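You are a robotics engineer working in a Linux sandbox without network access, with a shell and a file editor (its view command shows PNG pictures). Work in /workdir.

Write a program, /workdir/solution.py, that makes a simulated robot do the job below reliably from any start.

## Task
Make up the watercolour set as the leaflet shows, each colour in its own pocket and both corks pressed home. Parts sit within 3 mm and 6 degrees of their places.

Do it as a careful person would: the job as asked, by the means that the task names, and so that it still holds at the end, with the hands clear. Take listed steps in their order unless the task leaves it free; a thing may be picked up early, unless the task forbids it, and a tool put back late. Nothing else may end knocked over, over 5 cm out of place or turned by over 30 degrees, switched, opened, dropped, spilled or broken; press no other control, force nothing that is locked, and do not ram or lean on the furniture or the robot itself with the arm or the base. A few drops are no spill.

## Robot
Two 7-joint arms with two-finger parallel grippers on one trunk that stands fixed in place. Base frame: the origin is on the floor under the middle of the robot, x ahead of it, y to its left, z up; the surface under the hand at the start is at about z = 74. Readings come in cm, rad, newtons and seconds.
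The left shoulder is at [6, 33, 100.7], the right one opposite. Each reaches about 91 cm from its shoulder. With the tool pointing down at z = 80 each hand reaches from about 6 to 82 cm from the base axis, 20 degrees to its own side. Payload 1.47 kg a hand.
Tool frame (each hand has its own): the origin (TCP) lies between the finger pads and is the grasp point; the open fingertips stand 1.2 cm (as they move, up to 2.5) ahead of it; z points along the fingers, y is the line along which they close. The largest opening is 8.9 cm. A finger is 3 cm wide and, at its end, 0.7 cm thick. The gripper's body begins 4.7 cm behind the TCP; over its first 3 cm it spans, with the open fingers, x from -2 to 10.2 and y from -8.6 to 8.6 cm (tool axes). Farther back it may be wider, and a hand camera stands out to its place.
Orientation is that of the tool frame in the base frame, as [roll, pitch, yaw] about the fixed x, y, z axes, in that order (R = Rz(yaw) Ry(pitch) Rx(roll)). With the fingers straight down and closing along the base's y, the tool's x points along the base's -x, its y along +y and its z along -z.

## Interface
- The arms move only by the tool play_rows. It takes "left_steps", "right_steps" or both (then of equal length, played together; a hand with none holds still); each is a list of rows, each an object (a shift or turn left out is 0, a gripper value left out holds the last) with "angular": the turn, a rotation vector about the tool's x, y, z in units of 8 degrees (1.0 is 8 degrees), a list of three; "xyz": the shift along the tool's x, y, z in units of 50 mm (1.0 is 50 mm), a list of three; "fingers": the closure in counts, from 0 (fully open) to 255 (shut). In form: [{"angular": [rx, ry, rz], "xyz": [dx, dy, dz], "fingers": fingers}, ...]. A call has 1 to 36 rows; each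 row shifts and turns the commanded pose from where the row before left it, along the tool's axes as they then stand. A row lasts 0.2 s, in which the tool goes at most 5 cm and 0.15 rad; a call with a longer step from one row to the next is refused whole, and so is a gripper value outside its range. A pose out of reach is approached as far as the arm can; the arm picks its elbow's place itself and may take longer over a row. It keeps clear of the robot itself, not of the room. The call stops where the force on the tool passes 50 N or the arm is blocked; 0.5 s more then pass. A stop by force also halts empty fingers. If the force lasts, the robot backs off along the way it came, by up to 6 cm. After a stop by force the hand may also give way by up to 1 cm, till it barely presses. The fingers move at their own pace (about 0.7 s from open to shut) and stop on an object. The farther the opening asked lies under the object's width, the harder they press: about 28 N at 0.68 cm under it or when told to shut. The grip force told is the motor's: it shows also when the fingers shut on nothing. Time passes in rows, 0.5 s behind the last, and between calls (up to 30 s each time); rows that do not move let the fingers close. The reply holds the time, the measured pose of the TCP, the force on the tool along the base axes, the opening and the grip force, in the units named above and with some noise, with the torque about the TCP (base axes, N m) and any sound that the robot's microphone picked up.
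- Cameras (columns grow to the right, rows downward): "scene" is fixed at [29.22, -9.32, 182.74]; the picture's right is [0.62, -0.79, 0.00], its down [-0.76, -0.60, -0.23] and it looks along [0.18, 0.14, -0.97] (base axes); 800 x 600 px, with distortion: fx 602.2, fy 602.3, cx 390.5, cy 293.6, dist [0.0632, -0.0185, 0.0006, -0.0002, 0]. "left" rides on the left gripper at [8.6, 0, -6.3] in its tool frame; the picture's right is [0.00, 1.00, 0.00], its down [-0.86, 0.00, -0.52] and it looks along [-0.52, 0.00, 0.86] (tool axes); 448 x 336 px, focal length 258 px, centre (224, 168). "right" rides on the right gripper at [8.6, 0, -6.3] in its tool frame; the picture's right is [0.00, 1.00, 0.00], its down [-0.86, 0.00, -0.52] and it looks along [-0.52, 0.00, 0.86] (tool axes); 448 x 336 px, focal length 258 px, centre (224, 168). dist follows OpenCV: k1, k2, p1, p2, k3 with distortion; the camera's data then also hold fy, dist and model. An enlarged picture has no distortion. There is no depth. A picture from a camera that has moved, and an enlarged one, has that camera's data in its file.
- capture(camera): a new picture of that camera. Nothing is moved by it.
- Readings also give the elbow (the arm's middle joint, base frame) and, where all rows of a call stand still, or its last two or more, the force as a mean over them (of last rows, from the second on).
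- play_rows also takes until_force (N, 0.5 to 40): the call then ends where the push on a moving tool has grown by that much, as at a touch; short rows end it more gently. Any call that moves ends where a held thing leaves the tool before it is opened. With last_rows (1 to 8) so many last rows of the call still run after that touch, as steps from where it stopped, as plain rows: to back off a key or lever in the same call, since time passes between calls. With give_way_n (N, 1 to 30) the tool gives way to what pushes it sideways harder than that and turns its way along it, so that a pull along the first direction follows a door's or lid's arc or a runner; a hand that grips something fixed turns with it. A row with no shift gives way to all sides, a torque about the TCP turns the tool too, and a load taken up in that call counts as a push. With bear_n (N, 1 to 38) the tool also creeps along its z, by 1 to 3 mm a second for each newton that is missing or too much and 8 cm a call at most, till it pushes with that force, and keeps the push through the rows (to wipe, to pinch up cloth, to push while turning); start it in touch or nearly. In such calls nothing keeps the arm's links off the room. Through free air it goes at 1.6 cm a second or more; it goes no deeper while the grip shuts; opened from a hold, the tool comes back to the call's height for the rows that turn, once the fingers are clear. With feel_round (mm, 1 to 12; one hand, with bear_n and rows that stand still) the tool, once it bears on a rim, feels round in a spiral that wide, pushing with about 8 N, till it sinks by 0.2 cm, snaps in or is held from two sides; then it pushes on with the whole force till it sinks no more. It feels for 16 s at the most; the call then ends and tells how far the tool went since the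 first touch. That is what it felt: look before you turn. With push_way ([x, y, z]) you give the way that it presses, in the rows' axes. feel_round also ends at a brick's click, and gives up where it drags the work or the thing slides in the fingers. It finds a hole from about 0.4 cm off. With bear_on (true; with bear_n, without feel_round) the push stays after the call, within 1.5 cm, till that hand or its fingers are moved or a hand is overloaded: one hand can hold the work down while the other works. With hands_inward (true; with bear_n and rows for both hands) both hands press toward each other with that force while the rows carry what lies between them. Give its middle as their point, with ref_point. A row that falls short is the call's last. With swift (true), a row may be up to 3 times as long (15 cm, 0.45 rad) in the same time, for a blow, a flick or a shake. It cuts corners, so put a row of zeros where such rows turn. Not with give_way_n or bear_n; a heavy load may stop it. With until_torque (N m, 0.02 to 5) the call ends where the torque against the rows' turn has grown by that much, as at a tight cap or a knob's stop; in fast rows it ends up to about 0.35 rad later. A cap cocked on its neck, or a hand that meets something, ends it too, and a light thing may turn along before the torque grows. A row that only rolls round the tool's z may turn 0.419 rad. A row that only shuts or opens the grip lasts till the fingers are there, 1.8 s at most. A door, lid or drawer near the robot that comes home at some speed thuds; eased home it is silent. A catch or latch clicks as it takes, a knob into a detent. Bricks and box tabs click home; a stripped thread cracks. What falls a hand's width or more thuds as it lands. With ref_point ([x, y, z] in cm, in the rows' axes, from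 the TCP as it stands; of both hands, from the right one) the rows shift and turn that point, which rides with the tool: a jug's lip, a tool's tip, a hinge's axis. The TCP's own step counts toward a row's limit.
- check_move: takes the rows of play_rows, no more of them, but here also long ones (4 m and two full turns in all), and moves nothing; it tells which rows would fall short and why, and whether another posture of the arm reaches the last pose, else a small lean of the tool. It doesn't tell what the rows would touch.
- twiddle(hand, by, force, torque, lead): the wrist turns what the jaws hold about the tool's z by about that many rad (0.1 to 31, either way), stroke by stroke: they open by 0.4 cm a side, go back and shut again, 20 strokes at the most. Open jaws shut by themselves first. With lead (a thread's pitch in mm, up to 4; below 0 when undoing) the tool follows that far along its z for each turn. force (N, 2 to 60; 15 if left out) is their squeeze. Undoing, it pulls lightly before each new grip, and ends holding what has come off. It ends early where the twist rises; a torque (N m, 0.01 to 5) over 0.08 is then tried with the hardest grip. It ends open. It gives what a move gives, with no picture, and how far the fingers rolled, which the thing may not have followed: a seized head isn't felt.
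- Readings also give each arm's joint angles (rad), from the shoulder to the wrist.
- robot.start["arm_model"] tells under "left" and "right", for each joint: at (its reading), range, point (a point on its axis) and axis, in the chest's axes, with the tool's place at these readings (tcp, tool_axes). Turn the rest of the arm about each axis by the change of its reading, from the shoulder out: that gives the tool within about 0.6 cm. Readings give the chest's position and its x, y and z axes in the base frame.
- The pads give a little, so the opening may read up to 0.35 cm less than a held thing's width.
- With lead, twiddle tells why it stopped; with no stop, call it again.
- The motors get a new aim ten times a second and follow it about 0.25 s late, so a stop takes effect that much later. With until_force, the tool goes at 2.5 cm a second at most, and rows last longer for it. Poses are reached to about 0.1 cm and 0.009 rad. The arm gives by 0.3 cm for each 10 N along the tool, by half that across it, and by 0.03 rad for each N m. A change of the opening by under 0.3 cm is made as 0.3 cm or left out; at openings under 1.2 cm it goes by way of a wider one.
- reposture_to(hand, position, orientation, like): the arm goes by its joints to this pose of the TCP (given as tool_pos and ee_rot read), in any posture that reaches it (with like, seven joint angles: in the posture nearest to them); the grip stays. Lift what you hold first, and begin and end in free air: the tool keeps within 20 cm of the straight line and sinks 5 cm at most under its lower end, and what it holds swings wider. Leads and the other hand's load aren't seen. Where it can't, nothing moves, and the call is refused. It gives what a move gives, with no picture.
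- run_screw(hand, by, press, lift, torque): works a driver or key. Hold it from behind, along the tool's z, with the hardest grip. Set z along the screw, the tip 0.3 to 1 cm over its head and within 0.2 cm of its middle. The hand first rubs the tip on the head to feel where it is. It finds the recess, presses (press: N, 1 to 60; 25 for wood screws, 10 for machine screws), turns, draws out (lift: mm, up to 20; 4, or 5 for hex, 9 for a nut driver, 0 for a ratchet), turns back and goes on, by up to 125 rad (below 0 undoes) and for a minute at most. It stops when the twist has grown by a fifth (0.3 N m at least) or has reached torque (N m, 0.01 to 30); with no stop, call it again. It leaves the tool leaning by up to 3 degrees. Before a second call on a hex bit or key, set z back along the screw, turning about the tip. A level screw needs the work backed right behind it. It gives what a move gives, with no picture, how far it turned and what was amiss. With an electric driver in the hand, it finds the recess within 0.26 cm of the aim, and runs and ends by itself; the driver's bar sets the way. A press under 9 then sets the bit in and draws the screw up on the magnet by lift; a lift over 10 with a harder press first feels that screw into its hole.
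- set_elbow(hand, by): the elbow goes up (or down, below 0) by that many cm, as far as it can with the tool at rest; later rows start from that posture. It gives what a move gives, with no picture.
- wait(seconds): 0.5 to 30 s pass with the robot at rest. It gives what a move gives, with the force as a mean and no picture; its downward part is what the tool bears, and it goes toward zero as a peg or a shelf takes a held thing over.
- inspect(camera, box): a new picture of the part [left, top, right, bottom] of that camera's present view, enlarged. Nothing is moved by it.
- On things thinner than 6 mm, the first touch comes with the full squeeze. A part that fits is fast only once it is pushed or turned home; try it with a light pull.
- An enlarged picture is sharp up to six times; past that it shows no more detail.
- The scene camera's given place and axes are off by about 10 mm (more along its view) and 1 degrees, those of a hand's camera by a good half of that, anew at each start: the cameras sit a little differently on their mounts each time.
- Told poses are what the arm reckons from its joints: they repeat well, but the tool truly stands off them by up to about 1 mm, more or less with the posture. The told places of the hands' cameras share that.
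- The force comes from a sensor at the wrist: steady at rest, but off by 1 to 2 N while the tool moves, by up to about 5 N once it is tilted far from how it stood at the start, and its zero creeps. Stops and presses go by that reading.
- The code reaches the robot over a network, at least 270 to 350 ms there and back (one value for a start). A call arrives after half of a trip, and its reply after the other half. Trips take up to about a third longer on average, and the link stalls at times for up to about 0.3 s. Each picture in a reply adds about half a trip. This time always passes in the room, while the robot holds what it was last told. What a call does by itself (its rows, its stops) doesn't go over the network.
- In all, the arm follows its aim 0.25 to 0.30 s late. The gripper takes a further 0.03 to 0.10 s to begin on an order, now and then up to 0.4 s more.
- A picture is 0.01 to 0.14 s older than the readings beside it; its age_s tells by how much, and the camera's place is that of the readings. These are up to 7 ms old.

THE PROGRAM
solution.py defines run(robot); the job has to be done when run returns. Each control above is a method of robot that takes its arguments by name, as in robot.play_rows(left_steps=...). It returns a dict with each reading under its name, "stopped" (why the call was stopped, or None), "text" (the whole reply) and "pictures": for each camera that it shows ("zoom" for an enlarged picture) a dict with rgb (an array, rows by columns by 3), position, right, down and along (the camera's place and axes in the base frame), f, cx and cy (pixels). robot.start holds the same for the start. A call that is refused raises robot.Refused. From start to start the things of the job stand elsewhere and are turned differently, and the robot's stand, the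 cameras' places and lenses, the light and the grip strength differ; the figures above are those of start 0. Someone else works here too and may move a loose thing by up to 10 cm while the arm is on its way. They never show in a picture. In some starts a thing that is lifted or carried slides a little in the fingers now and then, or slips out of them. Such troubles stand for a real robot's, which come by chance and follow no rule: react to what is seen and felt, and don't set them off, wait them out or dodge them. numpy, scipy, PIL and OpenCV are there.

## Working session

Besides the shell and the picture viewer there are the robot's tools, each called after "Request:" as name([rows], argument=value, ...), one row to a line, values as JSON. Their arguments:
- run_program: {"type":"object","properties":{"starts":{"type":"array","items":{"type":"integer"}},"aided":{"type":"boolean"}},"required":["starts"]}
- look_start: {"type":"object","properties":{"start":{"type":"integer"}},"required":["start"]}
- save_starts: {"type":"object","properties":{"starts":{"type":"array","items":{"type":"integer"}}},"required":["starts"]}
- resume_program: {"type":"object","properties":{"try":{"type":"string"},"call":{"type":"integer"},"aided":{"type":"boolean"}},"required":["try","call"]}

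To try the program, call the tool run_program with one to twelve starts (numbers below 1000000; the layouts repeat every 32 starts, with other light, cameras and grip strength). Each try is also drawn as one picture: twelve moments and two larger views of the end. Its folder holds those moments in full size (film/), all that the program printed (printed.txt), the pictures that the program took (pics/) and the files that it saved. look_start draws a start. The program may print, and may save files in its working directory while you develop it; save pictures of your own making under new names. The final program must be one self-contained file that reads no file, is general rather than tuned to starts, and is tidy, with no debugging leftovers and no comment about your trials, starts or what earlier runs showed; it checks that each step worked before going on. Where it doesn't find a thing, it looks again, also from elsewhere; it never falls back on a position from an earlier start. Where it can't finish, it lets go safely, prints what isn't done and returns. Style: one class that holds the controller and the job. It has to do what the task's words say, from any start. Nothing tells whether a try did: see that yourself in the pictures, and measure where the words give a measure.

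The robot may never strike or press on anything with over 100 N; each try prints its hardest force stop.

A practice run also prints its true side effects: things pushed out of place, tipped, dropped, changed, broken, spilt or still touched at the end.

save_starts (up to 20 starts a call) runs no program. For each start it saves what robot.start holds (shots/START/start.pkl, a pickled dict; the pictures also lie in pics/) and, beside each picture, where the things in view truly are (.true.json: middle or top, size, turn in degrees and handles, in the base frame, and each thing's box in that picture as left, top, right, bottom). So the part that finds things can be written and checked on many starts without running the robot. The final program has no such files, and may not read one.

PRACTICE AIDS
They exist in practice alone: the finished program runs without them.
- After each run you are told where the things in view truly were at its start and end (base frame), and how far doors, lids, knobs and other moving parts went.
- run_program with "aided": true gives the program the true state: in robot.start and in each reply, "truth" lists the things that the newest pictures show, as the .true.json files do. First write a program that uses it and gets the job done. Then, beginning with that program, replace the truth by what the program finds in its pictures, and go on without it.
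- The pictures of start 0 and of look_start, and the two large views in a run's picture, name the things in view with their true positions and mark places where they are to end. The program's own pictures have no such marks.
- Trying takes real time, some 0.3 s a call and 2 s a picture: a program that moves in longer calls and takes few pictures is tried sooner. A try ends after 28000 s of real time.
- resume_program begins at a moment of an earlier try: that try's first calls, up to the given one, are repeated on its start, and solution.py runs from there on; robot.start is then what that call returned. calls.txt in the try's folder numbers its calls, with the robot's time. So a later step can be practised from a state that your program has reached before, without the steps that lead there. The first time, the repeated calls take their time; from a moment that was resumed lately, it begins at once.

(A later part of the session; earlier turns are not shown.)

```bash
cd /workdir; ls; ls runs | tail -20; wc -l src/*; cat src/10_head.py src/20_init.py src/30_geom.py src/40_motion.py
```

```text
base.py
cal0.pkl
dev.py
ef.py
lib0.py
pics
rows.pkl
runs
shots
solution.py
src
start0
t1.py
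t2.py
t3.py
t4.py
t5.py
t6.py
002_start6
004_start0
005_start0
006_start0
007_start1
007_start17
007_start30
008_start0
   77 src/10_head.py
   19 src/20_init.py
   75 src/30_geom.py
  147 src/40_motion.py
  136 src/50_vision.py
  236 src/60_find.py
  169 src/70_plan.py
  859 total
"""Makes up the watercolour set as its leaflet shows.

Lengths are in cm, angles in rad. A pose is a 4 x 4 matrix in the base frame. A thing's own frame
has its origin in the middle of its foot. A stance (x, y, z, heading, tilt) is a pose of a tool:
the hand camera lies toward the heading, and the tilt swings the fingers that way.
"""
import itertools

import cv2
import numpy as np
from scipy.optimize import least_squares
from scipy.spatial.transform import Rotation

TABLE = 74.0
SIDE = {"left": 1, "right": -1}
UP = np.array([0.0, 0.0, 1.0])

# The hand camera in its tool's frame: right, down, along and place.
MOUNT = np.array([[0, -0.85628, -0.51651, 8.6], [1, 0, 0, 0], [0, -0.51651, 0.85628, -6.3], [0, 0, 0, 1]])

# Per kind: half length, half width, corner radius and height of the body.
BODY = {
    "pan": (1.3, 1.8, 0.0, 1.8),
    "jar": (1.9, 1.9, 1.9, 4.0),
    "cork": (1.62, 1.62, 1.62, 2.1),
    "dish": (2.6, 2.6, 2.6, 1.9),
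    "brush": (0.6, 0.6, 0.6, 12.6),
    "holder": (3.0, 3.0, 0.0, 3.0),
    "socket": (1.0, 1.0, 1.0, 1.6),
    "block": (15.0, 7.0, 0.0, 2.6),
}

# The leaflet's steps in their order: each part's kind and where its foot belongs on the block.
PARTS = {
    "yellow pan": ("pan", (-11.6, 3.4, 1.8)),
    "orange pan": ("pan", (-7.6, 3.4, 1.8)),
    "red pan": ("pan", (-3.6, 3.4, 1.8)),
    "pink pan": ("pan", (0.4, 3.4, 1.8)),
    "purple pan": ("pan", (-11.6, -3.4, 1.8)),
    "blue pan": ("pan", (-7.6, -3.4, 1.8)),
    "green pan": ("pan", (-3.6, -3.4, 1.8)),
    "black pan": ("pan", (0.4, -3.4, 1.8)),
    "teal jar": ("jar", (5.6, 3.6, 1.8)),
    "grey jar": ("jar", (11.6, 3.6, 1.8)),
    "first cork": ("cork", (5.6, 3.6, 4.9)),
    "second cork": ("cork", (11.6, 3.6, 4.9)),
    "dish": ("dish", (6.4, -3.6, 1.8)),
    "brush": ("brush", (12.4, -3.6, 1.0)),
}
CORKED = {"first cork": "teal jar", "second cork": "grey jar"}

# What a thing's top looks like beside the table: its kind, hue in degrees (None: no hue), and the
# bounds of its saturation, its lightness and how much lighter its second zone is (natural logs).
LOOKS = {
    "yellow pan": ("pan", 85, (0.35, 2.0), (-0.5, 0.7), (-0.1, 0.9)),
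    "orange pan": ("pan", 48, (0.35, 1.4), (-0.7, 0.5), (0.08, 0.9)),
    "red pan": ("pan", 2, (0.35, 1.6), (-1.0, 0.3), (0.1, 1.3)),
    "pink pan": ("pan", -32, (0.2, 0.8), (-0.25, 0.8), (-0.25, 0.5)),
    "purple pan": ("pan", -66, (0.25, 1.3), (-0.9, 0.4), (-0.1, 1.2)),
    "blue pan": ("pan", -108, (0.3, 1.3), (-0.9, 0.4), (0.0, 1.2)),
    "green pan": ("pan", 145, (0.3, 1.5), (-0.9, 0.3), (0.1, 1.2)),
    "black pan": ("pan", None, (0.0, 0.16), (-1.4, 0.1), (0.2, 1.8)),
    "teal jar": ("jar", 180, (0.12, 1.0), (-0.8, 0.6), (-2.0, -0.25)),
    "grey jar": ("jar", None, (0.0, 0.16), (-0.6, 0.7), (-2.0, -0.25)),
    "cork": ("cork", 61, (0.27, 0.7), (-0.6, 0.5), (-0.45, 0.6)),
    "dish": ("dish", None, (0.0, 0.16), (-0.15, 0.9), (-1.0, -0.06)),
    "holder": ("holder", 48, (0.0, 0.36), (-0.8, 0.3), (-2.0, -0.1)),
    "block": ("block", 53, (0.28, 0.7), (-0.8, 0.5), (-1.0, 1.0)),
}

# The leaflet's board: half its width, its height, and how far it leans back for each cm up.
LEAFLET_HALF, LEAFLET_HEIGHT, LEAFLET_LEAN = 21.0, 26.5, 0.505

ARM_LENGTH = 64.6       # shoulder to wrist, all but stretched
POCKET_DEPTH = {"pan": 0.8, "jar": 0.8, "dish": 0.8, "cork": 0.9, "brush": 3.2}
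GRIP_HEIGHT = {"pan": 0.95, "jar": 1.6, "dish": 0.95, "cork": 1.1, "brush": 6.4}
MOST_TILT = {"pan": 30, "jar": 42, "dish": 30, "cork": 24, "brush": 42}


class WatercolourJob:
    """Finds the parts with the hand cameras and puts them into the block, one at a time."""

    def __init__(self, robot):
        self.robot = robot
        self.readings = dict(robot.start)
        self.command = {hand: self.told_pose(hand) for hand in SIDE}
        self.stance = {}
        self.mount_error = {hand: np.eye(4) for hand in SIDE}
        self.table_colour = {}
        self.block = None
        self.leaflet = None
        self.table_outline = None
        self.loose = {}         # name: pose, of what stands on the table
        self.placed = set()
        self.held = None        # name and pose in the tool's frame
        self.hand = None        # the hand that is out over the table

    # ------------------------------------------------------------------ geometry

    @staticmethod
    def pose(place=(0, 0, 0), turn=(0, 0, 0)):
        """The pose with this place and this rotation vector."""
        result = np.eye(4)
        result[:3, :3] = cv2.Rodrigues(np.array(turn, float))[0]
        result[:3, 3] = place
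        return result

    @staticmethod
    def apply(pose, points):
        return np.asarray(points, float) @ pose[:3, :3].T + pose[:3, 3]

    @staticmethod
    def yaw(pose):
        return np.arctan2(pose[1, 0], pose[0, 0])

    @staticmethod
    def wrap(angle, period=2 * np.pi):
        return (angle + period / 2) % period - period / 2

    def upright(self, x, y, z, yaw=0.0):
        return self.pose((x, y, z), (0, 0, yaw))

    def tool_pose(self, stance):
        x, y, z, heading, tilt = stance
        return self.upright(x, y, z, heading) @ self.pose(turn=(0, -tilt, 0)) @ np.diag([1.0, -1, -1, 1])

    @staticmethod
    def ring(radius, z, x=0.0, y=0.0, count=36):
        """Points on a level circle, each with its tangent."""
        a = np.arange(count) * 2 * np.pi / count
        return np.c_[x + radius * np.cos(a), y + radius * np.sin(a), z + 0 * a, -np.sin(a), np.cos(a), 0 * a]

    @staticmethod
    def rectangle(half_x, half_y, z, x=0.0, y=0.0, step=0.3):
        """Points on a level rectangle, each with its tangent."""
        rows = []
        for sign in (-1, 1):
            rows += [(x + sign * half_x, y + t, z, 0, sign, 0)
                     for t in np.linspace(0.25 - half_y, half_y - 0.25, int(2 * half_y / step))]
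            rows += [(x + t, y + sign * half_y, z, -sign, 0, 0)
                     for t in np.linspace(0.25 - half_x, half_x - 0.25, int(2 * half_x / step))]
        return np.array(rows)

    def top_edges(self, kind):
        """The edges on a thing's top face, in its own frame."""
        top = BODY[kind][3]
        if kind == "pan":
            return self.rectangle(1.1, 1.6, top)
        if kind == "jar":
            return np.vstack([self.ring(1.82, top), self.ring(1.25, top)])
        if kind == "cork":
            return self.ring(1.62, top)
        if kind == "dish":
            return np.vstack([self.ring(2.62, top), self.ring(2.25, top)])
        if kind == "holder":
            return self.rectangle(3.0, 3.0, top)
        edges = [self.rectangle(15.0, 7.0, top, step=0.5)]
        for part, (x, y, _) in PARTS.values():
            half_x, half_y = BODY[part][0] + 0.1, BODY[part][1] + 0.1
            if part == "pan":
                edges.append(self.rectangle(half_x, half_y, top, x, y, 0.4))
            elif part in ("jar", "dish"):
                edges.append(self.ring(half_x, top, x, y))
        return np.vstack(edges)

    def hull(self, kind):
        """Points round the foot and the top of a thing's body, in its own frame."""
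        half_x, half_y, radius, top = BODY[kind]
        if radius:
            return np.vstack([self.ring(radius, z, count=12)[:, :3] for z in (0, top)])
        return np.array(list(itertools.product((-half_x, 0, half_x), (-half_y, 0, half_y), (0, top))))

    # ------------------------------------------------------------------ moving

    def call(self, control, **arguments):
        reply = getattr(self.robot, control)(**arguments)
        self.readings.update(reply)
        return reply

    def told_pose(self, hand):
        turn = Rotation.from_euler("xyz", self.readings[hand + "_ee_rot"]).as_rotvec()
        return self.pose(self.readings[hand + "_tool_pos"], turn)

    def opening(self, hand):
        return self.readings[hand + "_opening"]

    @staticmethod
    def fingertip(opening):
        """How far the fingertips stand ahead of the TCP at this opening."""
        return np.sqrt(5.5 ** 2 - (opening / 2 - 0.9) ** 2) - 3.0

    @staticmethod
    def counts(opening):
        return int(np.clip(round(255 * (1 - opening / 8.9)), 0, 255))

    @staticmethod
    def between(stances, step, turn):
        """The way through these stances in steps of at most step cm and turn rad, without the first."""
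        way = []
        for a, b in itertools.pairwise(np.array(stances, float)):
            count = int(max(np.linalg.norm((b - a)[:3]) / step, np.linalg.norm((b - a)[3:]) / turn)) + 1
            way += list(np.linspace(a, b, count + 1)[1:])
        return way

    def play(self, hand, poses, opening=None, **options):
        """Plays one row for each pose. Tells whether the call ran through and the tool got there."""
        for first in range(0, len(poses), 36):
            chain = [self.command[hand]] + poses[first:first + 36]
            rows = []
            for before, after in itertools.pairwise(chain):
                step = np.linalg.inv(before) @ after
                turn = Rotation.from_matrix(step[:3, :3]).as_rotvec(degrees=True)
                rows.append({"xyz": (step[:3, 3] / 5).tolist(), "angular": (turn / 8).tolist()})
            if opening is not None:
                rows[0]["fingers"] = self.counts(opening)
            stopped = self.call("play_rows", **{hand + "_steps": rows}, **options)["stopped"]
            told = self.told_pose(hand)
            if stopped or "bear_n" in options or np.linalg.norm(told[:3, 3] - chain[-1][:3, 3]) > 0.4:
                self.resume_from(hand, told, chain)
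                return False
            self.command[hand] = chain[-1]
        return True

    def resume_from(self, hand, told, chain):
        """After a call that ended early, takes the commanded pose to be where the tool got."""
        nearest = min(chain, key=lambda pose: np.linalg.norm(pose[:3] - told[:3]))
        straight = np.linalg.norm(chain[0][:3, :3] - chain[-1][:3, :3]) < 0.03
        self.command[hand] = np.vstack([np.c_[(nearest if straight else told)[:3, :3], told[:3, 3]], told[3]])
        heading = np.arctan2(told[0, 1], -told[1, 1])
        rotation = self.stance[hand][3:] if straight else (heading, np.arcsin(told[2, 0]))
        self.stance[hand] = np.r_[told[:3, 3], rotation]

    def move(self, hand, *stances, step=4.0, **options):
        """Moves the tool in straight lines through these stances."""
        way = self.between([self.stance[hand], *stances], step, 0.13)
        if not self.play(hand, [self.tool_pose(stance) for stance in way], **options):
            return False
        self.stance[hand] = way[-1]
        return True

    def shift(self, hand, by, **options):
        return self.move(hand, self.stance[hand] + np.r_[by, 0, 0], **options)

    def grip(self, hand, opening):
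        self.call("play_rows", **{hand + "_steps": [{"fingers": self.counts(opening)}]})

    def touch_down(self, hand, depth, force):
        """Lowers the tool gently by up to depth. Tells whether it met something."""
        return not self.shift(hand, -depth * UP, step=0.2, until_force=force)

    def joint_frames(self, hand, angles):
        """The tool's pose and a point on each joint's axis at these joint angles."""
        model = self.robot.start["arm_model"][hand]
        frame, points = self.pose(self.robot.start["chest position"]), []
        for axis, point, reading, angle in zip(model["axis"], model["point"], model["at"], angles):
            points.append(self.apply(frame, point))
            turn = self.pose(turn=np.multiply(axis, angle - reading))
            frame = frame @ self.pose(point) @ turn @ self.pose(np.negative(point))
        tool = self.pose(model["tcp"])
        tool[:3, :3] = np.transpose(model["tool_axes"])
        return frame @ tool, points

    def shoulder(self, hand):
        return np.add(self.robot.start["chest position"], self.robot.start["arm_model"][hand]["point"][0])

    def home(self, hand):
        return np.array([50.0, 48.0 * SIDE[hand], 108.0, 0.0, 0.0])

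    def take_posture(self, hand):
        """Takes the arm home with its elbow up and outward, which leaves all its joints room."""
        goal = self.tool_pose(self.home(hand))

        def misfit(angles):
            tool, points = self.joint_frames(hand, angles)
            arm, elbow = points[4] - points[0], points[3] - points[0]
            outward = np.cross(UP, arm) * SIDE[hand]
            upward = np.cross(arm, outward) * SIDE[hand] / np.linalg.norm(arm)
            swing = np.arctan2(elbow @ outward, elbow @ upward)
            return np.r_[tool[:3, 3] - goal[:3, 3], 10 * (tool - goal)[:3, :3].ravel(), 10 * (swing - 0.6)]

        like = least_squares(misfit, [-1.5, 0.6, 1.6, 1.7, -0.5, 1.4, 0.3]).x
        self.call("reposture_to", hand=hand, position=goal[:3, 3].tolist(), like=like.tolist(),
                  orientation=Rotation.from_matrix(goal[:3, :3]).as_euler("xyz").tolist())
        self.command[hand], self.stance[hand] = goal, self.home(hand)

    def get_ready(self, hand):
        """Lifts the tool from where it stands, well clear of everything, and takes it home."""
        start = self.told_pose(hand)
        self.command[hand], self.stance[hand] = start, np.r_[start[:3, 3], 0, 0]
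        corners = [self.stance[hand], (*start[:2, 3], 110, 0, 0), (45, 40 * SIDE[hand], 110, 0, 0)]
        self.play(hand, [self.pose(s[:3] - start[:3, 3]) @ start for s in self.between(corners, 4.0, 1.0)])
        self.take_posture(hand)

    def use(self, hand):
        """Makes this the hand that is out over the table (None: neither); the other goes home."""
        if self.hand not in (None, hand):
            other = self.hand
            if not self.travel(other, self.home(other)) or self.readings[other + "_joint angles"][1] < 0.2:
                self.get_ready(other)
        self.hand = hand

    def travel(self, hand, goal, opening=None):
        """Takes the tool to a stance along a way that keeps it and its load clear of everything."""
        way = self.find_way(hand, self.stance[hand], np.array(goal), max(self.opening(hand), opening or 0))
        return way is not None and self.move(hand, *way, opening=opening, step=3.0 if self.held else 4.5)

    def look(self, hand, at=None):
        """A picture from the hand's camera; with at, enlarged to just take in these points."""
        if at is None:
            return self.as_view(hand, self.call("capture", camera=hand)["pictures"][hand])
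        lens = self.robot.start["pictures"][hand]
        local = self.apply(np.linalg.inv(self.told_pose(hand) @ MOUNT @ self.mount_error[hand]), at)
        pixels = local[:, :2] / local[:, 2:] * lens["f"] + (lens["cx"], lens["cy"])
        size = np.array(lens["rgb"].shape[1::-1])
        half = size * min(0.5, ((np.ptp(pixels, axis=0) / 2 + 16) / size).max())
        middle = np.clip((pixels.min(0) + pixels.max(0)) / 2, half, size - half)
        box = np.r_[middle - half, middle + half].round().astype(int).tolist()
        return self.as_view(hand, self.call("inspect", camera=hand, box=box)["pictures"]["zoom"])
```

```bash
cd /workdir; cat src/50_vision.py src/60_find.py
```

```text
    # ------------------------------------------------------------------ measuring in pictures

    def as_view(self, hand, picture):
        """A hand camera's picture, ready for measuring."""
        told = np.eye(4)
        told[:3, :3] = Rotation.from_matrix(np.c_[picture["right"], picture["down"], picture["along"]]).as_matrix()
        told[:3, 3] = picture["position"]
        lens = np.array([[picture["f"], 0, picture["cx"] - 0.5], [0, picture["f"], picture["cy"] - 0.5], [0, 0, 1]])
        view = {"hand": hand, "told": told, "lens": lens, "tool": told @ np.linalg.inv(MOUNT),
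                "image": cv2.GaussianBlur(picture["rgb"].astype(np.float32), (0, 0), 0.7),
                "free": np.ones(picture["rgb"].shape[:2], np.uint8)}
        half, tip = self.opening(hand) / 2, self.fingertip(self.opening(hand))
        for sign in (-1, 1):
            corners = [(x, sign * (half + y), z) for x in (-1.7, 1.7)
                       for y, z in ((-0.1, tip + 0.1), (0.9, tip + 0.1), (1.6, tip - 1.5), (2.6, -3), (-0.1, -3))]
            self.hide(view, self.apply(view["tool"], corners))
        return view

    def camera(self, view):
        return view["told"] @ self.mount_error[view["hand"]]

    def project(self, view, points):
        local = self.apply(np.linalg.inv(self.camera(view)), points)
        return (local / np.maximum(local[..., 2:], 0.5) @ view["lens"].T)[..., :2]

    def hide(self, view, points):
        """Rules out the part of the picture that a body with these corners covers."""
        pixels = np.clip(self.project(view, points), -4000, 4000).round().astype(np.int32)
        cv2.fillConvexPoly(view["free"], cv2.convexHull(pixels), 0)

    @staticmethod
    def sample(image, pixels):
        grid = pixels.reshape(-1, pixels.shape[-2], 2).astype(np.float32)
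        values = cv2.remap(image, grid, None, cv2.INTER_LINEAR)
        return values.reshape(pixels.shape[:-1] + image.shape[2:])

    def shown(self, view, points):
        """Which of these points the picture shows."""
        return self.sample(view["free"], self.project(view, points)) > 0

    def from_above(self, view, centre, half, z, scale):
        """The level z round centre as seen from straight above (x along rows), and where it is valid."""
        n = int(half / scale)
        plane = np.array([[scale, 0, centre[0] - n * scale], [0, scale, centre[1] - n * scale], [0, 0, z], [0, 0, 1]])
        warp = view["lens"] @ np.linalg.inv(self.camera(view))[:3] @ plane
        size, flags = (2 * n + 1, 2 * n + 1), cv2.INTER_LINEAR | cv2.WARP_INVERSE_MAP
        cols, rows = np.meshgrid(np.arange(size[0]), np.arange(size[1]))
        depth = warp[2, 0] * cols + warp[2, 1] * rows + warp[2, 2]
        valid = cv2.warpPerspective(view["free"], warp, size, flags=flags) * (depth > 1)
        image = cv2.warpPerspective(view["image"], warp, size, flags=flags)
        return image, cv2.erode(valid, np.ones((5, 5), np.uint8)), plane

    def match(self, view, kind, centre, reach, foot, least, near_yaw=None):
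        """Upright poses within reach of centre at which the picture's edges run like this kind's."""
        edges, scale = self.top_edges(kind), 0.3 if kind == "block" else 0.15
        size = int(np.linalg.norm(edges[:, :2], axis=1).max() / scale) + 2
        image, valid, plane = self.from_above(view, centre, reach + (size + 3) * scale, foot + BODY[kind][3], scale)
        image = cv2.GaussianBlur(np.log(image + 25), (0, 0), 0.7)
        gx, gy = cv2.Sobel(image, -1, 1, 0) / 8, cv2.Sobel(image, -1, 0, 1) / 8
        power = (gx * gx + gy * gy).sum(2) + 0.035 ** 2
        fields = [(gx * gx - gy * gy).sum(2) * valid / power, (2 * gx * gy).sum(2) * valid / power]
        period, count = {"pan": (np.pi, 18), "holder": (np.pi / 2, 12), "block": (2 * np.pi, 120)}.get(kind, (0, 1))
        best = np.zeros(valid.shape, np.float32)
        turns = np.zeros_like(best)
        turn = period / count
        for yaw in np.arange(count) * turn if near_yaw is None else near_yaw + turn * np.arange(-1, 2):
            cells = (self.apply(self.upright(0, 0, 0, yaw), edges[:, :3])[:, :2] / scale).round().astype(int) + size
            doubled = 2 * (np.arctan2(edges[:, 4], edges[:, 3]) + yaw)
            score = 0
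            for field, weights in zip(fields, (np.cos(doubled), np.sin(doubled))):
                kernel = np.zeros((2 * size + 1, 2 * size + 1), np.float32)
                np.add.at(kernel, (cells[:, 1], cells[:, 0]), -weights / len(edges))
                score = score + cv2.filter2D(field, -1, kernel, borderType=cv2.BORDER_CONSTANT)
            turns[score > best] = yaw
            best = np.maximum(best, score)
        peaks = (best > least) & (best == cv2.dilate(best, np.ones((size, size), np.uint8)))
        found = []
        for row, col in zip(*np.nonzero(peaks)):
            x, y = (plane @ (col, row, 1))[:2]
            if np.hypot(x - centre[0], y - centre[1]) <= reach:
                found.append((float(best[row, col]), self.upright(x, y, foot, turns[row, col])))
        return sorted(found, key=lambda item: -item[0])

    def trace(self, view, pose, edges, span):
        """Looks across each edge point, span pixels either way, for the picture's edge.

        Gives the points that have one, where it lies, its normals, and how many points were in view.
        """
        pixels = self.project(view, self.apply(pose, edges[:, :3]))
        along = self.project(view, self.apply(pose, edges[:, :3] + 0.01 * edges[:, 3:])) - pixels
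        along /= np.linalg.norm(along, axis=1, keepdims=True) + 1e-9
        normal = along[:, ::-1] * (1, -1)
        steps = np.arange(-span - 1, span + 1.01, 0.5)
        line = pixels[:, None] + steps[:, None] * normal[:, None]
        profile = sum(self.sample(view["image"], line + k * along[:, None]) for k in (-1, 0, 1)) / 3
        slope = np.linalg.norm(profile[:, 2:] - profile[:, :-2], axis=2)
        before, here, after, steps = slope[:, :-2], slope[:, 1:-1], slope[:, 2:], steps[2:-2]
        merit = here * (here >= before) * (here >= after) * np.exp(-0.5 * (steps / span) ** 2)
        pick = (np.arange(len(edges)), merit.argmax(1))
        shift = steps[pick[1]] + 0.25 * (before - after)[pick] / np.minimum((before - 2 * here + after)[pick], -1e-6)
        in_view = self.sample(view["free"], line).all(1)
        good = in_view & (merit[pick] > 1 + 0.012 * profile.mean((1, 2)))
        return edges[good, :3], (pixels + shift[:, None] * normal)[good], normal[good], in_view.sum()

    def refine(self, view, pose, edges, freedom, spans):
        """Fits a pose to the picture's edges, held to the given one by freedom (cm and rad, own axes).

        Gives the pose, the share of the edge points in view that it explains, and these points.
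        """
        freedom, change, traced, share = np.array(freedom, float), np.zeros(6), None, 0.0

        def moved(x):
            return pose @ self.pose(x[:3] * freedom[:3], x[3:] * freedom[3:])

        def misfit(x):
            return ((self.project(view, self.apply(moved(x), traced[0])) - traced[1]) * traced[2]).sum(1)

        for span in spans:
            *traced, in_view = self.trace(view, moved(change), edges, span)
            if len(traced[0]) < 12:
                return pose, 0.0, None
            width = max(0.5, span / 4)
            for _ in range(4):
                error = misfit(change)
                slopes = np.stack([(misfit(change + step) - error) / 1e-3 for step in np.eye(6) * 1e-3], 1)
                weighted = slopes.T / (1 + (error / width) ** 2)
                change -= np.linalg.solve(weighted @ slopes + np.eye(6), weighted @ error + change)
            near = abs(misfit(change)) < 1.0
            share = near.sum() / in_view
        return moved(change), share, [item[near] for item in traced]

    def colour(self, view, pose, points):
        """The median colour at these points of a thing, as a share of the table's colour."""
        values = self.sample(view["image"], self.project(view, self.apply(pose, points[:, :3])))
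        return np.median(values, 0) / self.table_colour[view["hand"]]

    # ------------------------------------------------------------------ finding things

    @staticmethod
    def kind(name):
        return PARTS[name][0] if name in PARTS else name

    @staticmethod
    def label(name):
        """The name under which a thing is seen: the corks are alike."""
        return "cork" if name in CORKED else name

    def tint(self, colour):
        """Hue in degrees, saturation and lightness of a colour given as a share of the table's."""
        red, green, blue = np.moveaxis(np.log(colour + 0.1), -1, 0)
        a, b = red - green + 0.12, green - blue + 0.15
        return np.degrees(np.arctan2(b, a)), np.hypot(a, b), (red + green + blue) / 3

    def recognise(self, view, kind, pose):
        """The label that the colours at this pose speak for, or None."""
        top = BODY[kind][3]
        radii = {"pan": (0.6, 0), "jar": (1.58, 0.7), "cork": (1.0, 2.4), "dish": (2.45, 3.3),
                 "holder": (2.2, 0.3), "block": (1.0, 1.2)}[kind]
        zones = [self.ring(radius, top) if radius else self.rectangle(1.21, 1.71, top) for radius in radii]
        first, second = (self.tint(self.colour(view, pose, zone)) for zone in zones)
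        if kind == "cork" and second[1] > first[1] - 0.08:
            return None
        fits = []
        for label, (looks_like, hue, *bounds) in LOOKS.items():
            off = 20.0 if hue is None else abs(self.wrap(first[0] - hue, 360))
            values = (first[1], first[2], second[2] - first[2])
            if looks_like == kind and off < 24 and all(low <= v <= high for v, (low, high) in zip(values, bounds)):
                fits.append((off, label))
        return min(fits)[1] if fits else None

    def sight(self, view, kind, centre, reach, foot=TABLE, near_yaw=None):
        """The things of this kind that stand within reach of centre, the clearest first."""
        found = []
        for score, pose in self.match(view, kind, centre, reach, foot, 0.3 if kind == "block" else 0.42, near_yaw)[:40]:
            if self.recognise(view, kind, pose) is None:
                continue
            large = kind == "block"
            freedom = (0.5, 0.5, 1.0, 0.02, 0.02, 0.05) if large else (0.5, 0.5, 0.02, 0.001, 0.001, 0.2)
            pixel = np.linalg.norm(self.camera(view)[:3, 3] - pose[:3, 3]) / view["lens"][0, 0]
            spans = (6, 4, 3, 2) if large else (max(3, round(0.25 / pixel)), 3, 2)
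            pose, share, traced = self.refine(view, pose, self.top_edges(kind), freedom, spans)
            label = self.recognise(view, kind, pose)
            if label and share > 0.5:
                found.append({"label": label, "pose": pose, "merit": score * share, "view": view, "traced": traced})
        return sorted(found, key=lambda sighting: -sighting["merit"])

    def is_print(self, sighting):
        """Whether a sighting lies on the leaflet's picture or on the block rather than on the table."""
        kind, view = LOOKS[sighting["label"]][0], sighting["view"]
        top = self.apply(sighting["pose"], (0, 0, BODY[kind][3]))
        ray = np.linspace(top, self.camera(view)[:3, 3], 60)
        if self.leaflet is not None and self.leaflet_distance(ray).min() < 0:
            return True
        return kind != "block" and self.body_distance(top[None] * (1, 1, 0), "block", self.block)[0] < 0.5

    def scan(self, view, centre, reach, kinds=("pan", "jar", "cork", "dish", "holder")):
        sightings = [s for kind in kinds for s in self.sight(view, kind, centre, reach)]
        return [s for s in sightings if s["merit"] > 0.3 and not self.is_print(s)]

    def cluster(self, sightings, labels, apart):
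        """For each wanted label the group of sightings, at one spot, that speaks for it most."""
        groups = []
        for sighting in sorted(sightings, key=lambda s: -s["merit"]):
            for group in groups:
                if group[0]["label"] == sighting["label"] and self.gap(group[0]["pose"], sighting["pose"]) < apart:
                    group.append(sighting)
                    break
            else:
                groups.append([sighting])
        labels, chosen = list(labels), []
        for group in sorted(groups, key=lambda g: -sum(s["merit"] ** 2 for s in g)):
            taken = any(self.gap(group[0]["pose"], other[0]["pose"]) < 2.5 for other in chosen)
            if group[0]["label"] in labels and not taken:
                labels.remove(group[0]["label"])
                chosen.append(group)
        return chosen

    @staticmethod
    def gap(a, b):
        return np.linalg.norm(a[:2, 3] - b[:2, 3])

    def level(self, pose, foot=TABLE):
        return self.upright(*pose[:2, 3], foot, self.yaw(pose))

    def view_stance(self, target, distance, heading, tilt):
        """The stance from which the camera has the target in the middle of its picture."""
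        turn = self.tool_pose((0, 0, 0, heading, tilt)) @ MOUNT
        return np.r_[np.array(target) - turn[:3, 2] * distance - turn[:3, 3], heading, tilt]

    def find_leaflet(self, views):
        """The pose of the leaflet's lower edge (x leads under the board) that the pictures bear out best."""
        def on_board(ys, zs):
            return [(z * LEAFLET_LEAN, y, z) for y in ys for z in zs]

        across = np.linspace(-20, 20, 11)
        white = on_board(across, (0.6, 2, 5, 9, 13, 17))
        beside = on_board((-24, -22, 22, 24), (1, 5, 9, 13, 17)) + [(x, y, 0) for x in (-1, -3) for y in across]
        maps = []
        for view in views:
            red, _, blue = np.moveaxis(np.log(view["image"] / self.table_colour[view["hand"]] + 0.1), -1, 0)
            maps.append(cv2.GaussianBlur(np.clip(2 * blue - red - 0.2, 0, 0.5).astype(np.float32), (0, 0), 2))

        def best(xs, ys, yaws):
            spots = np.array(list(itertools.product(xs, ys, [TABLE])))
            options = []
            for yaw in yaws:
                score = 0
                for points, sign in ((white, 1), (beside, -1)):
                    world = spots[:, None] + self.apply(self.upright(0, 0, 0, yaw), points)
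                    pixels = [self.project(view, world) for view in views]
                    total = sum(self.sample(image, p).sum(1) for image, p in zip(maps, pixels))
                    seen = sum(self.sample(view["free"], p).sum(1) for view, p in zip(views, pixels))
                    score = score + sign * total / (seen + 20.0)
                options.append((score.max(), *spots[score.argmax(), :2], yaw))
            return max(options)

        score, x, y, yaw = best(np.arange(55, 105, 2.0), np.arange(-45, 46, 3.0), np.radians(np.arange(-36, 37, 6)))
        near = np.linspace(-1, 1, 9)
        score, x, y, yaw = best(x + 2 * near, y + 3 * near, yaw + 0.1 * near)
        return self.upright(x, y, TABLE, yaw) if score > 0.08 else None

    def calibrate(self, hand, groups):
        """Finds how the hand's camera truly sits, from things that it saw from several sides."""
        groups = [[s for s in group if s["view"]["hand"] == hand] for group in groups]
        groups = [group for group in groups if len(group) > 1]
        columns = [[] for _ in range(6)]
        for index, group in enumerate(groups):
            kind = LOOKS[group[0]["label"]][0]
            for s in group:
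                points, pixels, normals = s["traced"]
                turn = self.yaw(s["pose"]) - self.yaw(group[0]["pose"])
                turn -= self.wrap(turn, {"pan": np.pi, "holder": np.pi / 2, "block": 2 * np.pi}.get(kind, 1e-6))
                lens, count = s["view"]["lens"], len(points)
                values = (self.apply(self.upright(0, 0, 0, turn), points), (pixels - lens[:2, 2]) / lens[0, 0],
                          normals * lens[0, 0], [index] * count, [np.linalg.inv(s["view"]["told"])] * count,
                          [0.6 if kind == "block" else 1.0] * count)
                for column, value in zip(columns, values):
                    column.extend(value)
        if len(groups) < 2:
            return
        points, rays, normals, owner, inverse, weight = map(np.array, columns)

        def misfit(x):
            px, py, yaw = x[7:].reshape(-1, 3)[owner].T
            c, s = np.cos(yaw), np.sin(yaw)
            world = np.c_[px + c * points[:, 0] - s * points[:, 1], py + s * points[:, 0] + c * points[:, 1],
                          TABLE + x[6] + points[:, 2], 0 * c + 1]
            local = self.apply(np.linalg.inv(self.pose(x[:3], x[3:6])), np.einsum("nij,nj->ni", inverse, world)[:, :3])
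            error = ((local[:, :2] / local[:, 2:] - rays) * normals).sum(1) * weight
            return np.r_[error, x[:3], x[3:6] * 50, x[6] * 10, x[9::3] - start[9::3]]

        start = np.r_[np.zeros(7), np.ravel([(*g[0]["pose"][:2, 3], self.yaw(g[0]["pose"])) for g in groups])]
        x = start
        for width in (3.0, 0.5):
            x = least_squares(misfit, x, loss="cauchy", f_scale=width, x_scale="jac", max_nfev=25).x
        self.mount_error[hand] = self.pose(x[:3], x[3:6])
        self.calibration = x, np.median(abs(misfit(x)))

    def survey_views(self, hand, spots):
        """Pictures of the table from high up; each spot is x, y (to the hand's own side), heading and tilt."""
        self.use(hand)
        views = []
        for x, y, distance, heading, tilt in spots:
            side = SIDE[hand]
            stance = self.view_stance((x, y * side, TABLE), distance, np.radians(heading) * side, np.radians(tilt))
            if self.travel(hand, stance, opening=8.9):
                views.append(self.look(hand))
        return views

    def aim_point(self, view):
        camera = self.camera(view)
        return camera[:3, 3] + camera[:3, 2] * (TABLE - camera[2, 3]) / camera[2, 2]

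    def survey(self):
        """Finds the block, the leaflet and the parts, and calibrates both hand cameras on them."""
        high = ((52, 40, 44, 0, 31), (73, 36, 44, 0, 38), (71, 8, 44, 0, 38), (50, 10, 44, 0, 31))
        views = []
        for hand in SIDE:
            views += self.survey_views(hand, high)
            patches = [self.from_above(view, (58, 10 * SIDE[hand]), 20, TABLE, 0.5) for view in views[-len(high):]]
            self.table_colour[hand] = np.median(np.vstack([image[valid > 0] for image, valid, _ in patches]), 0)
        self.leaflet = self.find_leaflet([view for view in views if self.aim_point(view)[0] > 60])
        blocks = []
        for view in sorted(views, key=lambda v: abs(self.aim_point(v)[1])):
            if sum(s["merit"] > 0.35 for s in blocks) < 2:
                blocks += [s for s in self.sight(view, "block", self.aim_point(view), 30) if not self.is_print(s)]
        if not blocks:
            return
        self.block = self.level(max(blocks, key=lambda s: s["merit"])["pose"])
        labels = [self.label(name) for name in PARTS] + ["holder"]
        groups = self.cluster([s for view in views for s in self.scan(view, self.aim_point(view), 36)], labels, 3.0)
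        self.take_in(groups)
        self.table_outline = cv2.convexHull(np.float32(
            [*(pose[:2, 3] for pose in self.loose.values()), *self.apply(self.block, self.hull("block"))[:, :2]]))
        for hand in reversed(SIDE):
            x, y = self.calibration_spot(hand)
            turned = [(x, y, 30, heading, tilt) for heading, tilt in ((-95, 0), (-50, 30), (0, 0), (50, 30), (95, 0))]
            for view in self.survey_views(hand, turned):
                views.append(view)
                for group in groups:
                    label, pose = group[0]["label"], group[0]["pose"]
                    if self.shown(view, pose[None, :3, 3])[0]:
                        group += [s for s in self.sight(view, LOOKS[label][0], pose[:2, 3], 3.0)
                                  if s["label"] == label and s["merit"] > 0.4][:1]
        blocks = [s for view in views for s in self.sight(view, "block", self.block[:2, 3], 3.0,
                                                          near_yaw=self.yaw(self.block))[:1]]
        for hand in SIDE:
            self.calibrate(hand, groups + [blocks])
        for group in groups + [blocks]:
            best = max(group, key=lambda s: s["merit"])
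            kind = LOOKS[best["label"]][0]
            again = self.sight(best["view"], kind, best["pose"][:2, 3], 2.5, near_yaw=self.yaw(best["pose"]))
            group[0] = again[0] if again else best
        self.block = self.level(blocks[0]["pose"])
        self.loose = {}
        self.take_in(groups)

    def calibration_spot(self, hand):
        """A spot near the block (y to the hand's own side) that the hand can look at from all sides."""
        shoulder = self.shoulder(hand)[:2]
        out = self.block[:2, 3] - shoulder
        x, y = shoulder + out * min(1.0, 53.0 / np.linalg.norm(out))
        return x, y * SIDE[hand]

    def take_in(self, groups):
        """Enters these groups of sightings as the things that are still missing."""
        for group in groups:
            for name in (*PARTS, "holder"):
                if self.label(name) == group[0]["label"] and name not in self.loose and name not in self.placed:
                    self.loose[name] = self.level(group[0]["pose"])
                    break
```

```bash
cd /workdir; cat src/70_plan.py dev.py lib0.py t6.py
```

```text
    # ------------------------------------------------------------------ planning

    def seat(self, name):
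        """The pose that a part has in the finished set."""
        return self.block @ self.pose(PARTS[name][1])

    def standing(self, name):
        """A loose part's pose; the brush stands in its holder."""
        if name == "brush" and "holder" in self.loose:
            return self.loose["holder"] @ self.pose(0.6 * UP)
        return self.loose.get(name)

    def bodies(self, without=()):
        """Kind and pose of all that is known to stand on the table or in the block."""
        things = dict(self.loose)
        if self.block is not None:
            things.update({name: self.seat(name) for name in self.placed}, block=self.block,
                          socket=self.block @ self.pose((*PARTS["brush"][1][:2], BODY["block"][3])))
        if "brush" not in self.placed and "holder" in self.loose:
            things["brush"] = self.standing("brush")
        without = (*without, self.held and self.held[0])
        return [(self.kind(name), pose) for name, pose in things.items() if name not in without]

    def body_distance(self, points, kind, pose):
        """How far the points lie beside or over a body."""
        half_x, half_y, radius, top = BODY[kind]
        local = self.apply(np.linalg.inv(pose), points)
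        out = abs(local[..., :2]) - (half_x - radius, half_y - radius)
        beside = np.linalg.norm(np.maximum(out, 0), axis=-1) + np.minimum(out.max(-1), 0) - radius
        return np.maximum(beside, local[..., 2] - top)

    def leaflet_distance(self, points):
        x, y, z = np.moveaxis(self.apply(np.linalg.inv(self.leaflet), points), -1, 0)
        ahead = (z * LEAFLET_LEAN - x) / np.hypot(1, LEAFLET_LEAN)
        return np.max([ahead, abs(y) - LEAFLET_HALF, z - LEAFLET_HEIGHT, x - 20], 0)

    def hand_points(self, opening):
        """Points on the hand's outside, each with the extra room that it is given."""
        half, tip = opening / 2, self.fingertip(opening)
        finger = [(0, tip, 0), (0.7, tip, 0), (0.75, tip - 1.2, 0), (1.35, tip - 1.6, 0), (1.5, tip - 3.8, 0.2),
                  (2.5, -2.3, 0.5), (3.6, -3.5, 0.5), (4.8, -4.8, 0.5)]
        points = [(x, sign * (half + y), z, room) for x in np.linspace(-1.5, 1.5, 5) for sign in (-1, 1)
                  for y, z, room in finger]
        boxes = [((-2.6, 0, 2.6), (-4.8, -2.4, 0, 2.4, 4.8), (-4.3,)), ((-3.7, 3.7), (-5, -2.5, 0, 2.5, 5), (-9, -13)),
                 ((-5.5,), (-3, -1, 1, 3), (-6.1, -9.9)), ((7.0, 8.7, 10.3), (-1.3, 1.3), (-4.6, -7.5)),
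                 ((5.0,), (0,), (-8.2,)), ((-4.5, 4.5), (-4.5, 0, 4.5), (-18, -23, -28))]
        return np.array(points + [(*point, 0.6) for box in boxes for point in itertools.product(*box)])

    def clearance(self, stances, opening, without=(), load=()):
        """For each stance the least room round the hand and its load (points in the tool's frame)."""
        points = np.vstack([self.hand_points(opening), *(np.r_[point, 0] for point in load)])
        world = np.array([self.apply(self.tool_pose(stance), points[:, :3]) for stance in stances])
        room = np.where(points[:, 3] > 0, world[..., 2] - TABLE, 9.0)
        for kind, pose in self.bodies(without):
            room = np.minimum(room, self.body_distance(world, kind, pose) - (0.4 if kind == "brush" else 0.0))
        if self.leaflet is not None:
            room = np.minimum(room, self.leaflet_distance(world) - 0.8)
        return (room - points[:, 3]).min(1)

    def spare_reach(self, hand, stances):
        """For each stance how much farther the arm could stretch."""
        spare = []
        for stance in stances:
            along = self.tool_pose(stance)[:3, 2]
            out = stance[:3] - 24.7 * along - self.shoulder(hand)
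            lengthwise = out @ along
            spare.append(ARM_LENGTH - np.hypot(np.linalg.norm(out - lengthwise * along) - 7.6, lengthwise))
        return np.array(spare)

    def outward(self, hand, place):
        return np.arctan2(*(place[:2] - self.shoulder(hand)[:2])[::-1])

    def find_way(self, hand, start, goal, opening):
        """The lowest clear way between two stances, drawn back toward the shoulder if need be."""
        load = self.apply(self.held[1], self.hull(self.kind(self.held[0]))) if self.held else ()
        wanted = min(1.2, self.clearance([start, goal], opening, load=load).min() - 0.05)
        spare = min(0.5, self.spare_reach(hand, [start, goal]).min() - 0.05)
        short = np.linalg.norm((goal - start)[:2]) < 3 and abs(goal[3] - start[3]) < 0.2
        lowest = max(start[2], goal[2], 0 if self.held or short else TABLE + 17.5)
        for rise, back in sorted(itertools.product(np.arange(0, 32, 2.0), (0, 3, 7, 14)), key=sum):
            corners = []
            for end in (start, goal):
                angle = self.outward(hand, end)
                corners.append(np.r_[end[:2] - back * np.array([np.cos(angle), np.sin(angle)]), lowest + rise, end[3:]])
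            way = self.between([start, *corners, goal], 1.5, 0.12)
            if self.spare_reach(hand, way).min() >= spare and self.clearance(way, opening, load=load).min() >= wanted:
                return [*corners, goal]
        return None

    def grasp_stance(self, pose, grasp, heading):
        """The stance that holds a part, standing at this pose, with this grasp."""
        tilt = grasp["tilt"]
        tips = pose[:3, 3] + grasp["ahead"] * np.array([np.cos(heading), np.sin(heading), 0])
        tips[2] += grasp["height"] + 1.5 * np.sin(tilt)
        along = self.tool_pose((0, 0, 0, heading, tilt))[:3, 2]
        return np.r_[tips - along * self.fingertip(grasp["width"]), heading, tilt]

    def grasps(self, kind, for_seat):
        """The grasps of a kind: high ones that leave it free to enter its seat, or deep ones."""
        turns = (0.0, np.pi / 2) if kind == "pan" else (None,)
        for turn, tilt in itertools.product(turns, np.radians(np.arange(0, MOST_TILT[kind] + 1 if for_seat else 55, 6))):
            height = GRIP_HEIGHT[kind] if for_seat else {"jar": 1.2, "cork": 0.6 if tilt < 0.4 else 0.3}.get(kind, 0.3)
            ahead = 2.0 * np.sin(tilt) if for_seat and kind in ("pan", "dish", "cork") else 0.0
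            yield {"turn": turn, "tilt": tilt, "height": height, "ahead": ahead,
                   "width": 2 * BODY[kind][0 if turn else 1]}

    def best_heading(self, hand, pose, grasp, play, without):
        """Cost and heading of the best way to hold a part at this pose, with the fingers play wider."""
        outward = self.outward(hand, pose[:3, 3])
        if grasp["turn"] is None:
            offsets = np.radians(np.arange(-105, 106, 15))
        else:
            offsets = self.wrap(self.yaw(pose) + grasp["turn"] + np.array([0, np.pi]) - outward)
        stances = np.array([self.grasp_stance(pose, grasp, outward + offset) for offset in offsets])
        spare = np.minimum(self.spare_reach(hand, stances), self.spare_reach(hand, stances + np.r_[5 * UP, 0, 0]))
        if spare.max() < 0:
            return np.inf, 0.0
        room = self.clearance(stances, grasp["width"] + play, without)
        cost = 0.3 * offsets ** 2 + 0.5 * np.maximum(3 - spare, 0) ** 2 + 6 * np.maximum(1 - room, 0) ** 2
        cost[(spare < 0) | (room < 0.1) | (abs(offsets) > 2.05)] = np.inf
        return cost.min(), outward + offsets[cost.argmin()]

    def plan_move(self, name, source, goal=None):
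        """The best hand and grasp to take a part from source to its seat, or to a goal on the table."""
        kind, plans = self.kind(name), []
        under = (name, "block", CORKED.get(name), kind == "brush" and "socket") if goal is None else (name,)
        for hand, grasp in itertools.product(SIDE, self.grasps(kind, goal is None)):
            put_cost, put_heading = self.best_heading(hand, self.seat(name) if goal is None else goal, grasp, 0.6, under)
            if put_cost == np.inf:
                continue
            for play in (1.4, 0.8):
                pick_cost, heading = self.best_heading(hand, source, grasp, play, (name,))
                cost = put_cost + pick_cost + 12 * grasp["tilt"] ** 2 + 2 * (1.4 - play) + 0.7 * (hand != self.hand)
                plans.append({"cost": cost, "hand": hand, "grasp": grasp, "play": play, "heading": heading,
                              "put_heading": put_heading, "goal": goal})
        plan = min(plans, key=lambda p: p["cost"], default=None)
        return plan if plan and plan["cost"] < np.inf else None

    def free_spots(self, name, near):
        """Roomy spots on the table, the handiest first."""
        spots = np.array([(x, y, TABLE) for x in np.arange(36, 80, 1.5) for y in np.arange(-50, 51, 1.5)
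                          if cv2.pointPolygonTest(self.table_outline, (x, y), False) >= 0])
        room = np.min([self.body_distance(spots * (1, 1, 0), kind, pose) - 4 * (kind == "brush")
                       for kind, pose in self.bodies((name,))], 0)
        if self.leaflet is not None:
            room = np.minimum(room, self.leaflet_distance(spots) - 3)
        cost = np.linalg.norm(spots[:, :2] - near[:2], axis=1) + 6 * np.maximum(6.5 - room, 0)
        chosen = []
        for index in np.argsort(cost):
            if room[index] > 3.4 and len(chosen) < 12 and all(np.linalg.norm(spots[index] - c) > 4 for c in chosen):
                chosen.append(spots[index])
        return chosen

    def plan(self, name):
        """How to move a part next: into its seat, or first to a spot from which that is easier."""
        source = self.standing(name)
        direct = self.plan_move(name, source)
        if name == "brush" or (direct and direct["cost"] < 6):
            return direct
        best, least = direct, direct["cost"] if direct else np.inf
        for spot in self.free_spots(name, np.array([48.0, 0.0])):
            for yaw in (0.0, np.pi / 2) if self.kind(name) == "pan" else (0.0,):
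                goal = self.upright(*spot, yaw)
                second = self.plan_move(name, goal)
                first = second and second["cost"] + 3 < least and self.plan_move(name, source, goal)
                if first and second["cost"] + 0.3 * first["cost"] + 3 < least:
                    best, least = first, second["cost"] + 0.3 * first["cost"] + 3
        return best
import numpy as np,cv2,pickle,glob,json,time,types
np.set_printoptions(suppress=True,precision=2,linewidth=220)
def load(files=None,stub=''):
    import os
    src=''.join(open(f).read() for f in (files or sorted(glob.glob('/workdir/src/*.py'))))
    m=types.ModuleType('sol');exec(compile(src,'sol','exec'),m.__dict__);return m
import json,pickle,numpy as np
def truth(i):
    d={}
    for c in ('scene','left','right'):
        for t in json.load(open(f'shots/{i}/pics/000_{c}.true.json'))['things']:
            k=t['name']
            if 'cork' in k:
                if 'cork1' in d and d['cork1']['centre']!=t['centre']: k='cork2'
                else: k='cork1'
            d[k]=t
    return d
def start(i): return pickle.load(open(f'shots/{i}/start.pkl','rb'))
from dev import *
from lib0 import *
m=load()
NM={'yellow':'yellow pan','orange':'orange pan','red':'red pan','pink':'pink pan','purple':'purple pan','blue':'blue pan','green':'green pan','black':'black pan','teal':'teal jar','grey':'grey jar','mixing':'dish','drilled':'holder','wash':'holder','cork1':'first cork','cork2':'second cork'}
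def setup(i):
    J=m.WatercolourJob(types.SimpleNamespace(start=start(i)));T=truth(i)
    for k,t in T.items():
        k=k.split()[0];p=J.upright(*t['centre'][:2],74,np.radians(t['yaw']))
        if k=='beech':J.block=p
        elif k in NM:J.loose[NM[k]]=p
    J.table_outline=cv2.convexHull(np.float32([*(p[:2,3] for p in J.loose.values()),*J.apply(J.block,J.hull('block'))[:,:2]]))
    V=[J.as_view(h,J.robot.start['pictures'][h]) for h in m.SIDE]
    for v in V:
        im,ok,_=J.from_above(v,(55,0),22,74,.5);J.table_colour[v['hand']]=np.median(im[ok>0],0)
    J.leaflet=J.find_leaflet(V)
    return J,V
if __name__=='__main__':
  tiles=[]
  for i in range(32):
    t0=time.time();J,V=setup(i);out=[]
    for n in m.PARTS:
        for _ in range(3):
            p=J.plan(n)
            if p is None: out.append(n+' NONE');break
            J.hand=p['hand']
            if p['cost']>4 or p['goal'] is not None: out.append(f"{n.split()[0]}:{p['hand'][0]}{np.degrees(p['grasp']['tilt']):.0f}/{p['cost']:.0f}"+('>' if p['goal'] is not None else ''))
            if p['goal'] is None: break
            J.loose[n]=p['goal']
        J.loose.pop(n,None);J.placed.add(n)
    L=J.leaflet
    print(i,None if L is None else (L[:2,3].round(),round(np.degrees(J.yaw(L)))),' '.join(out),f'{time.time()-t0:.0f}s',flush=True)
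```

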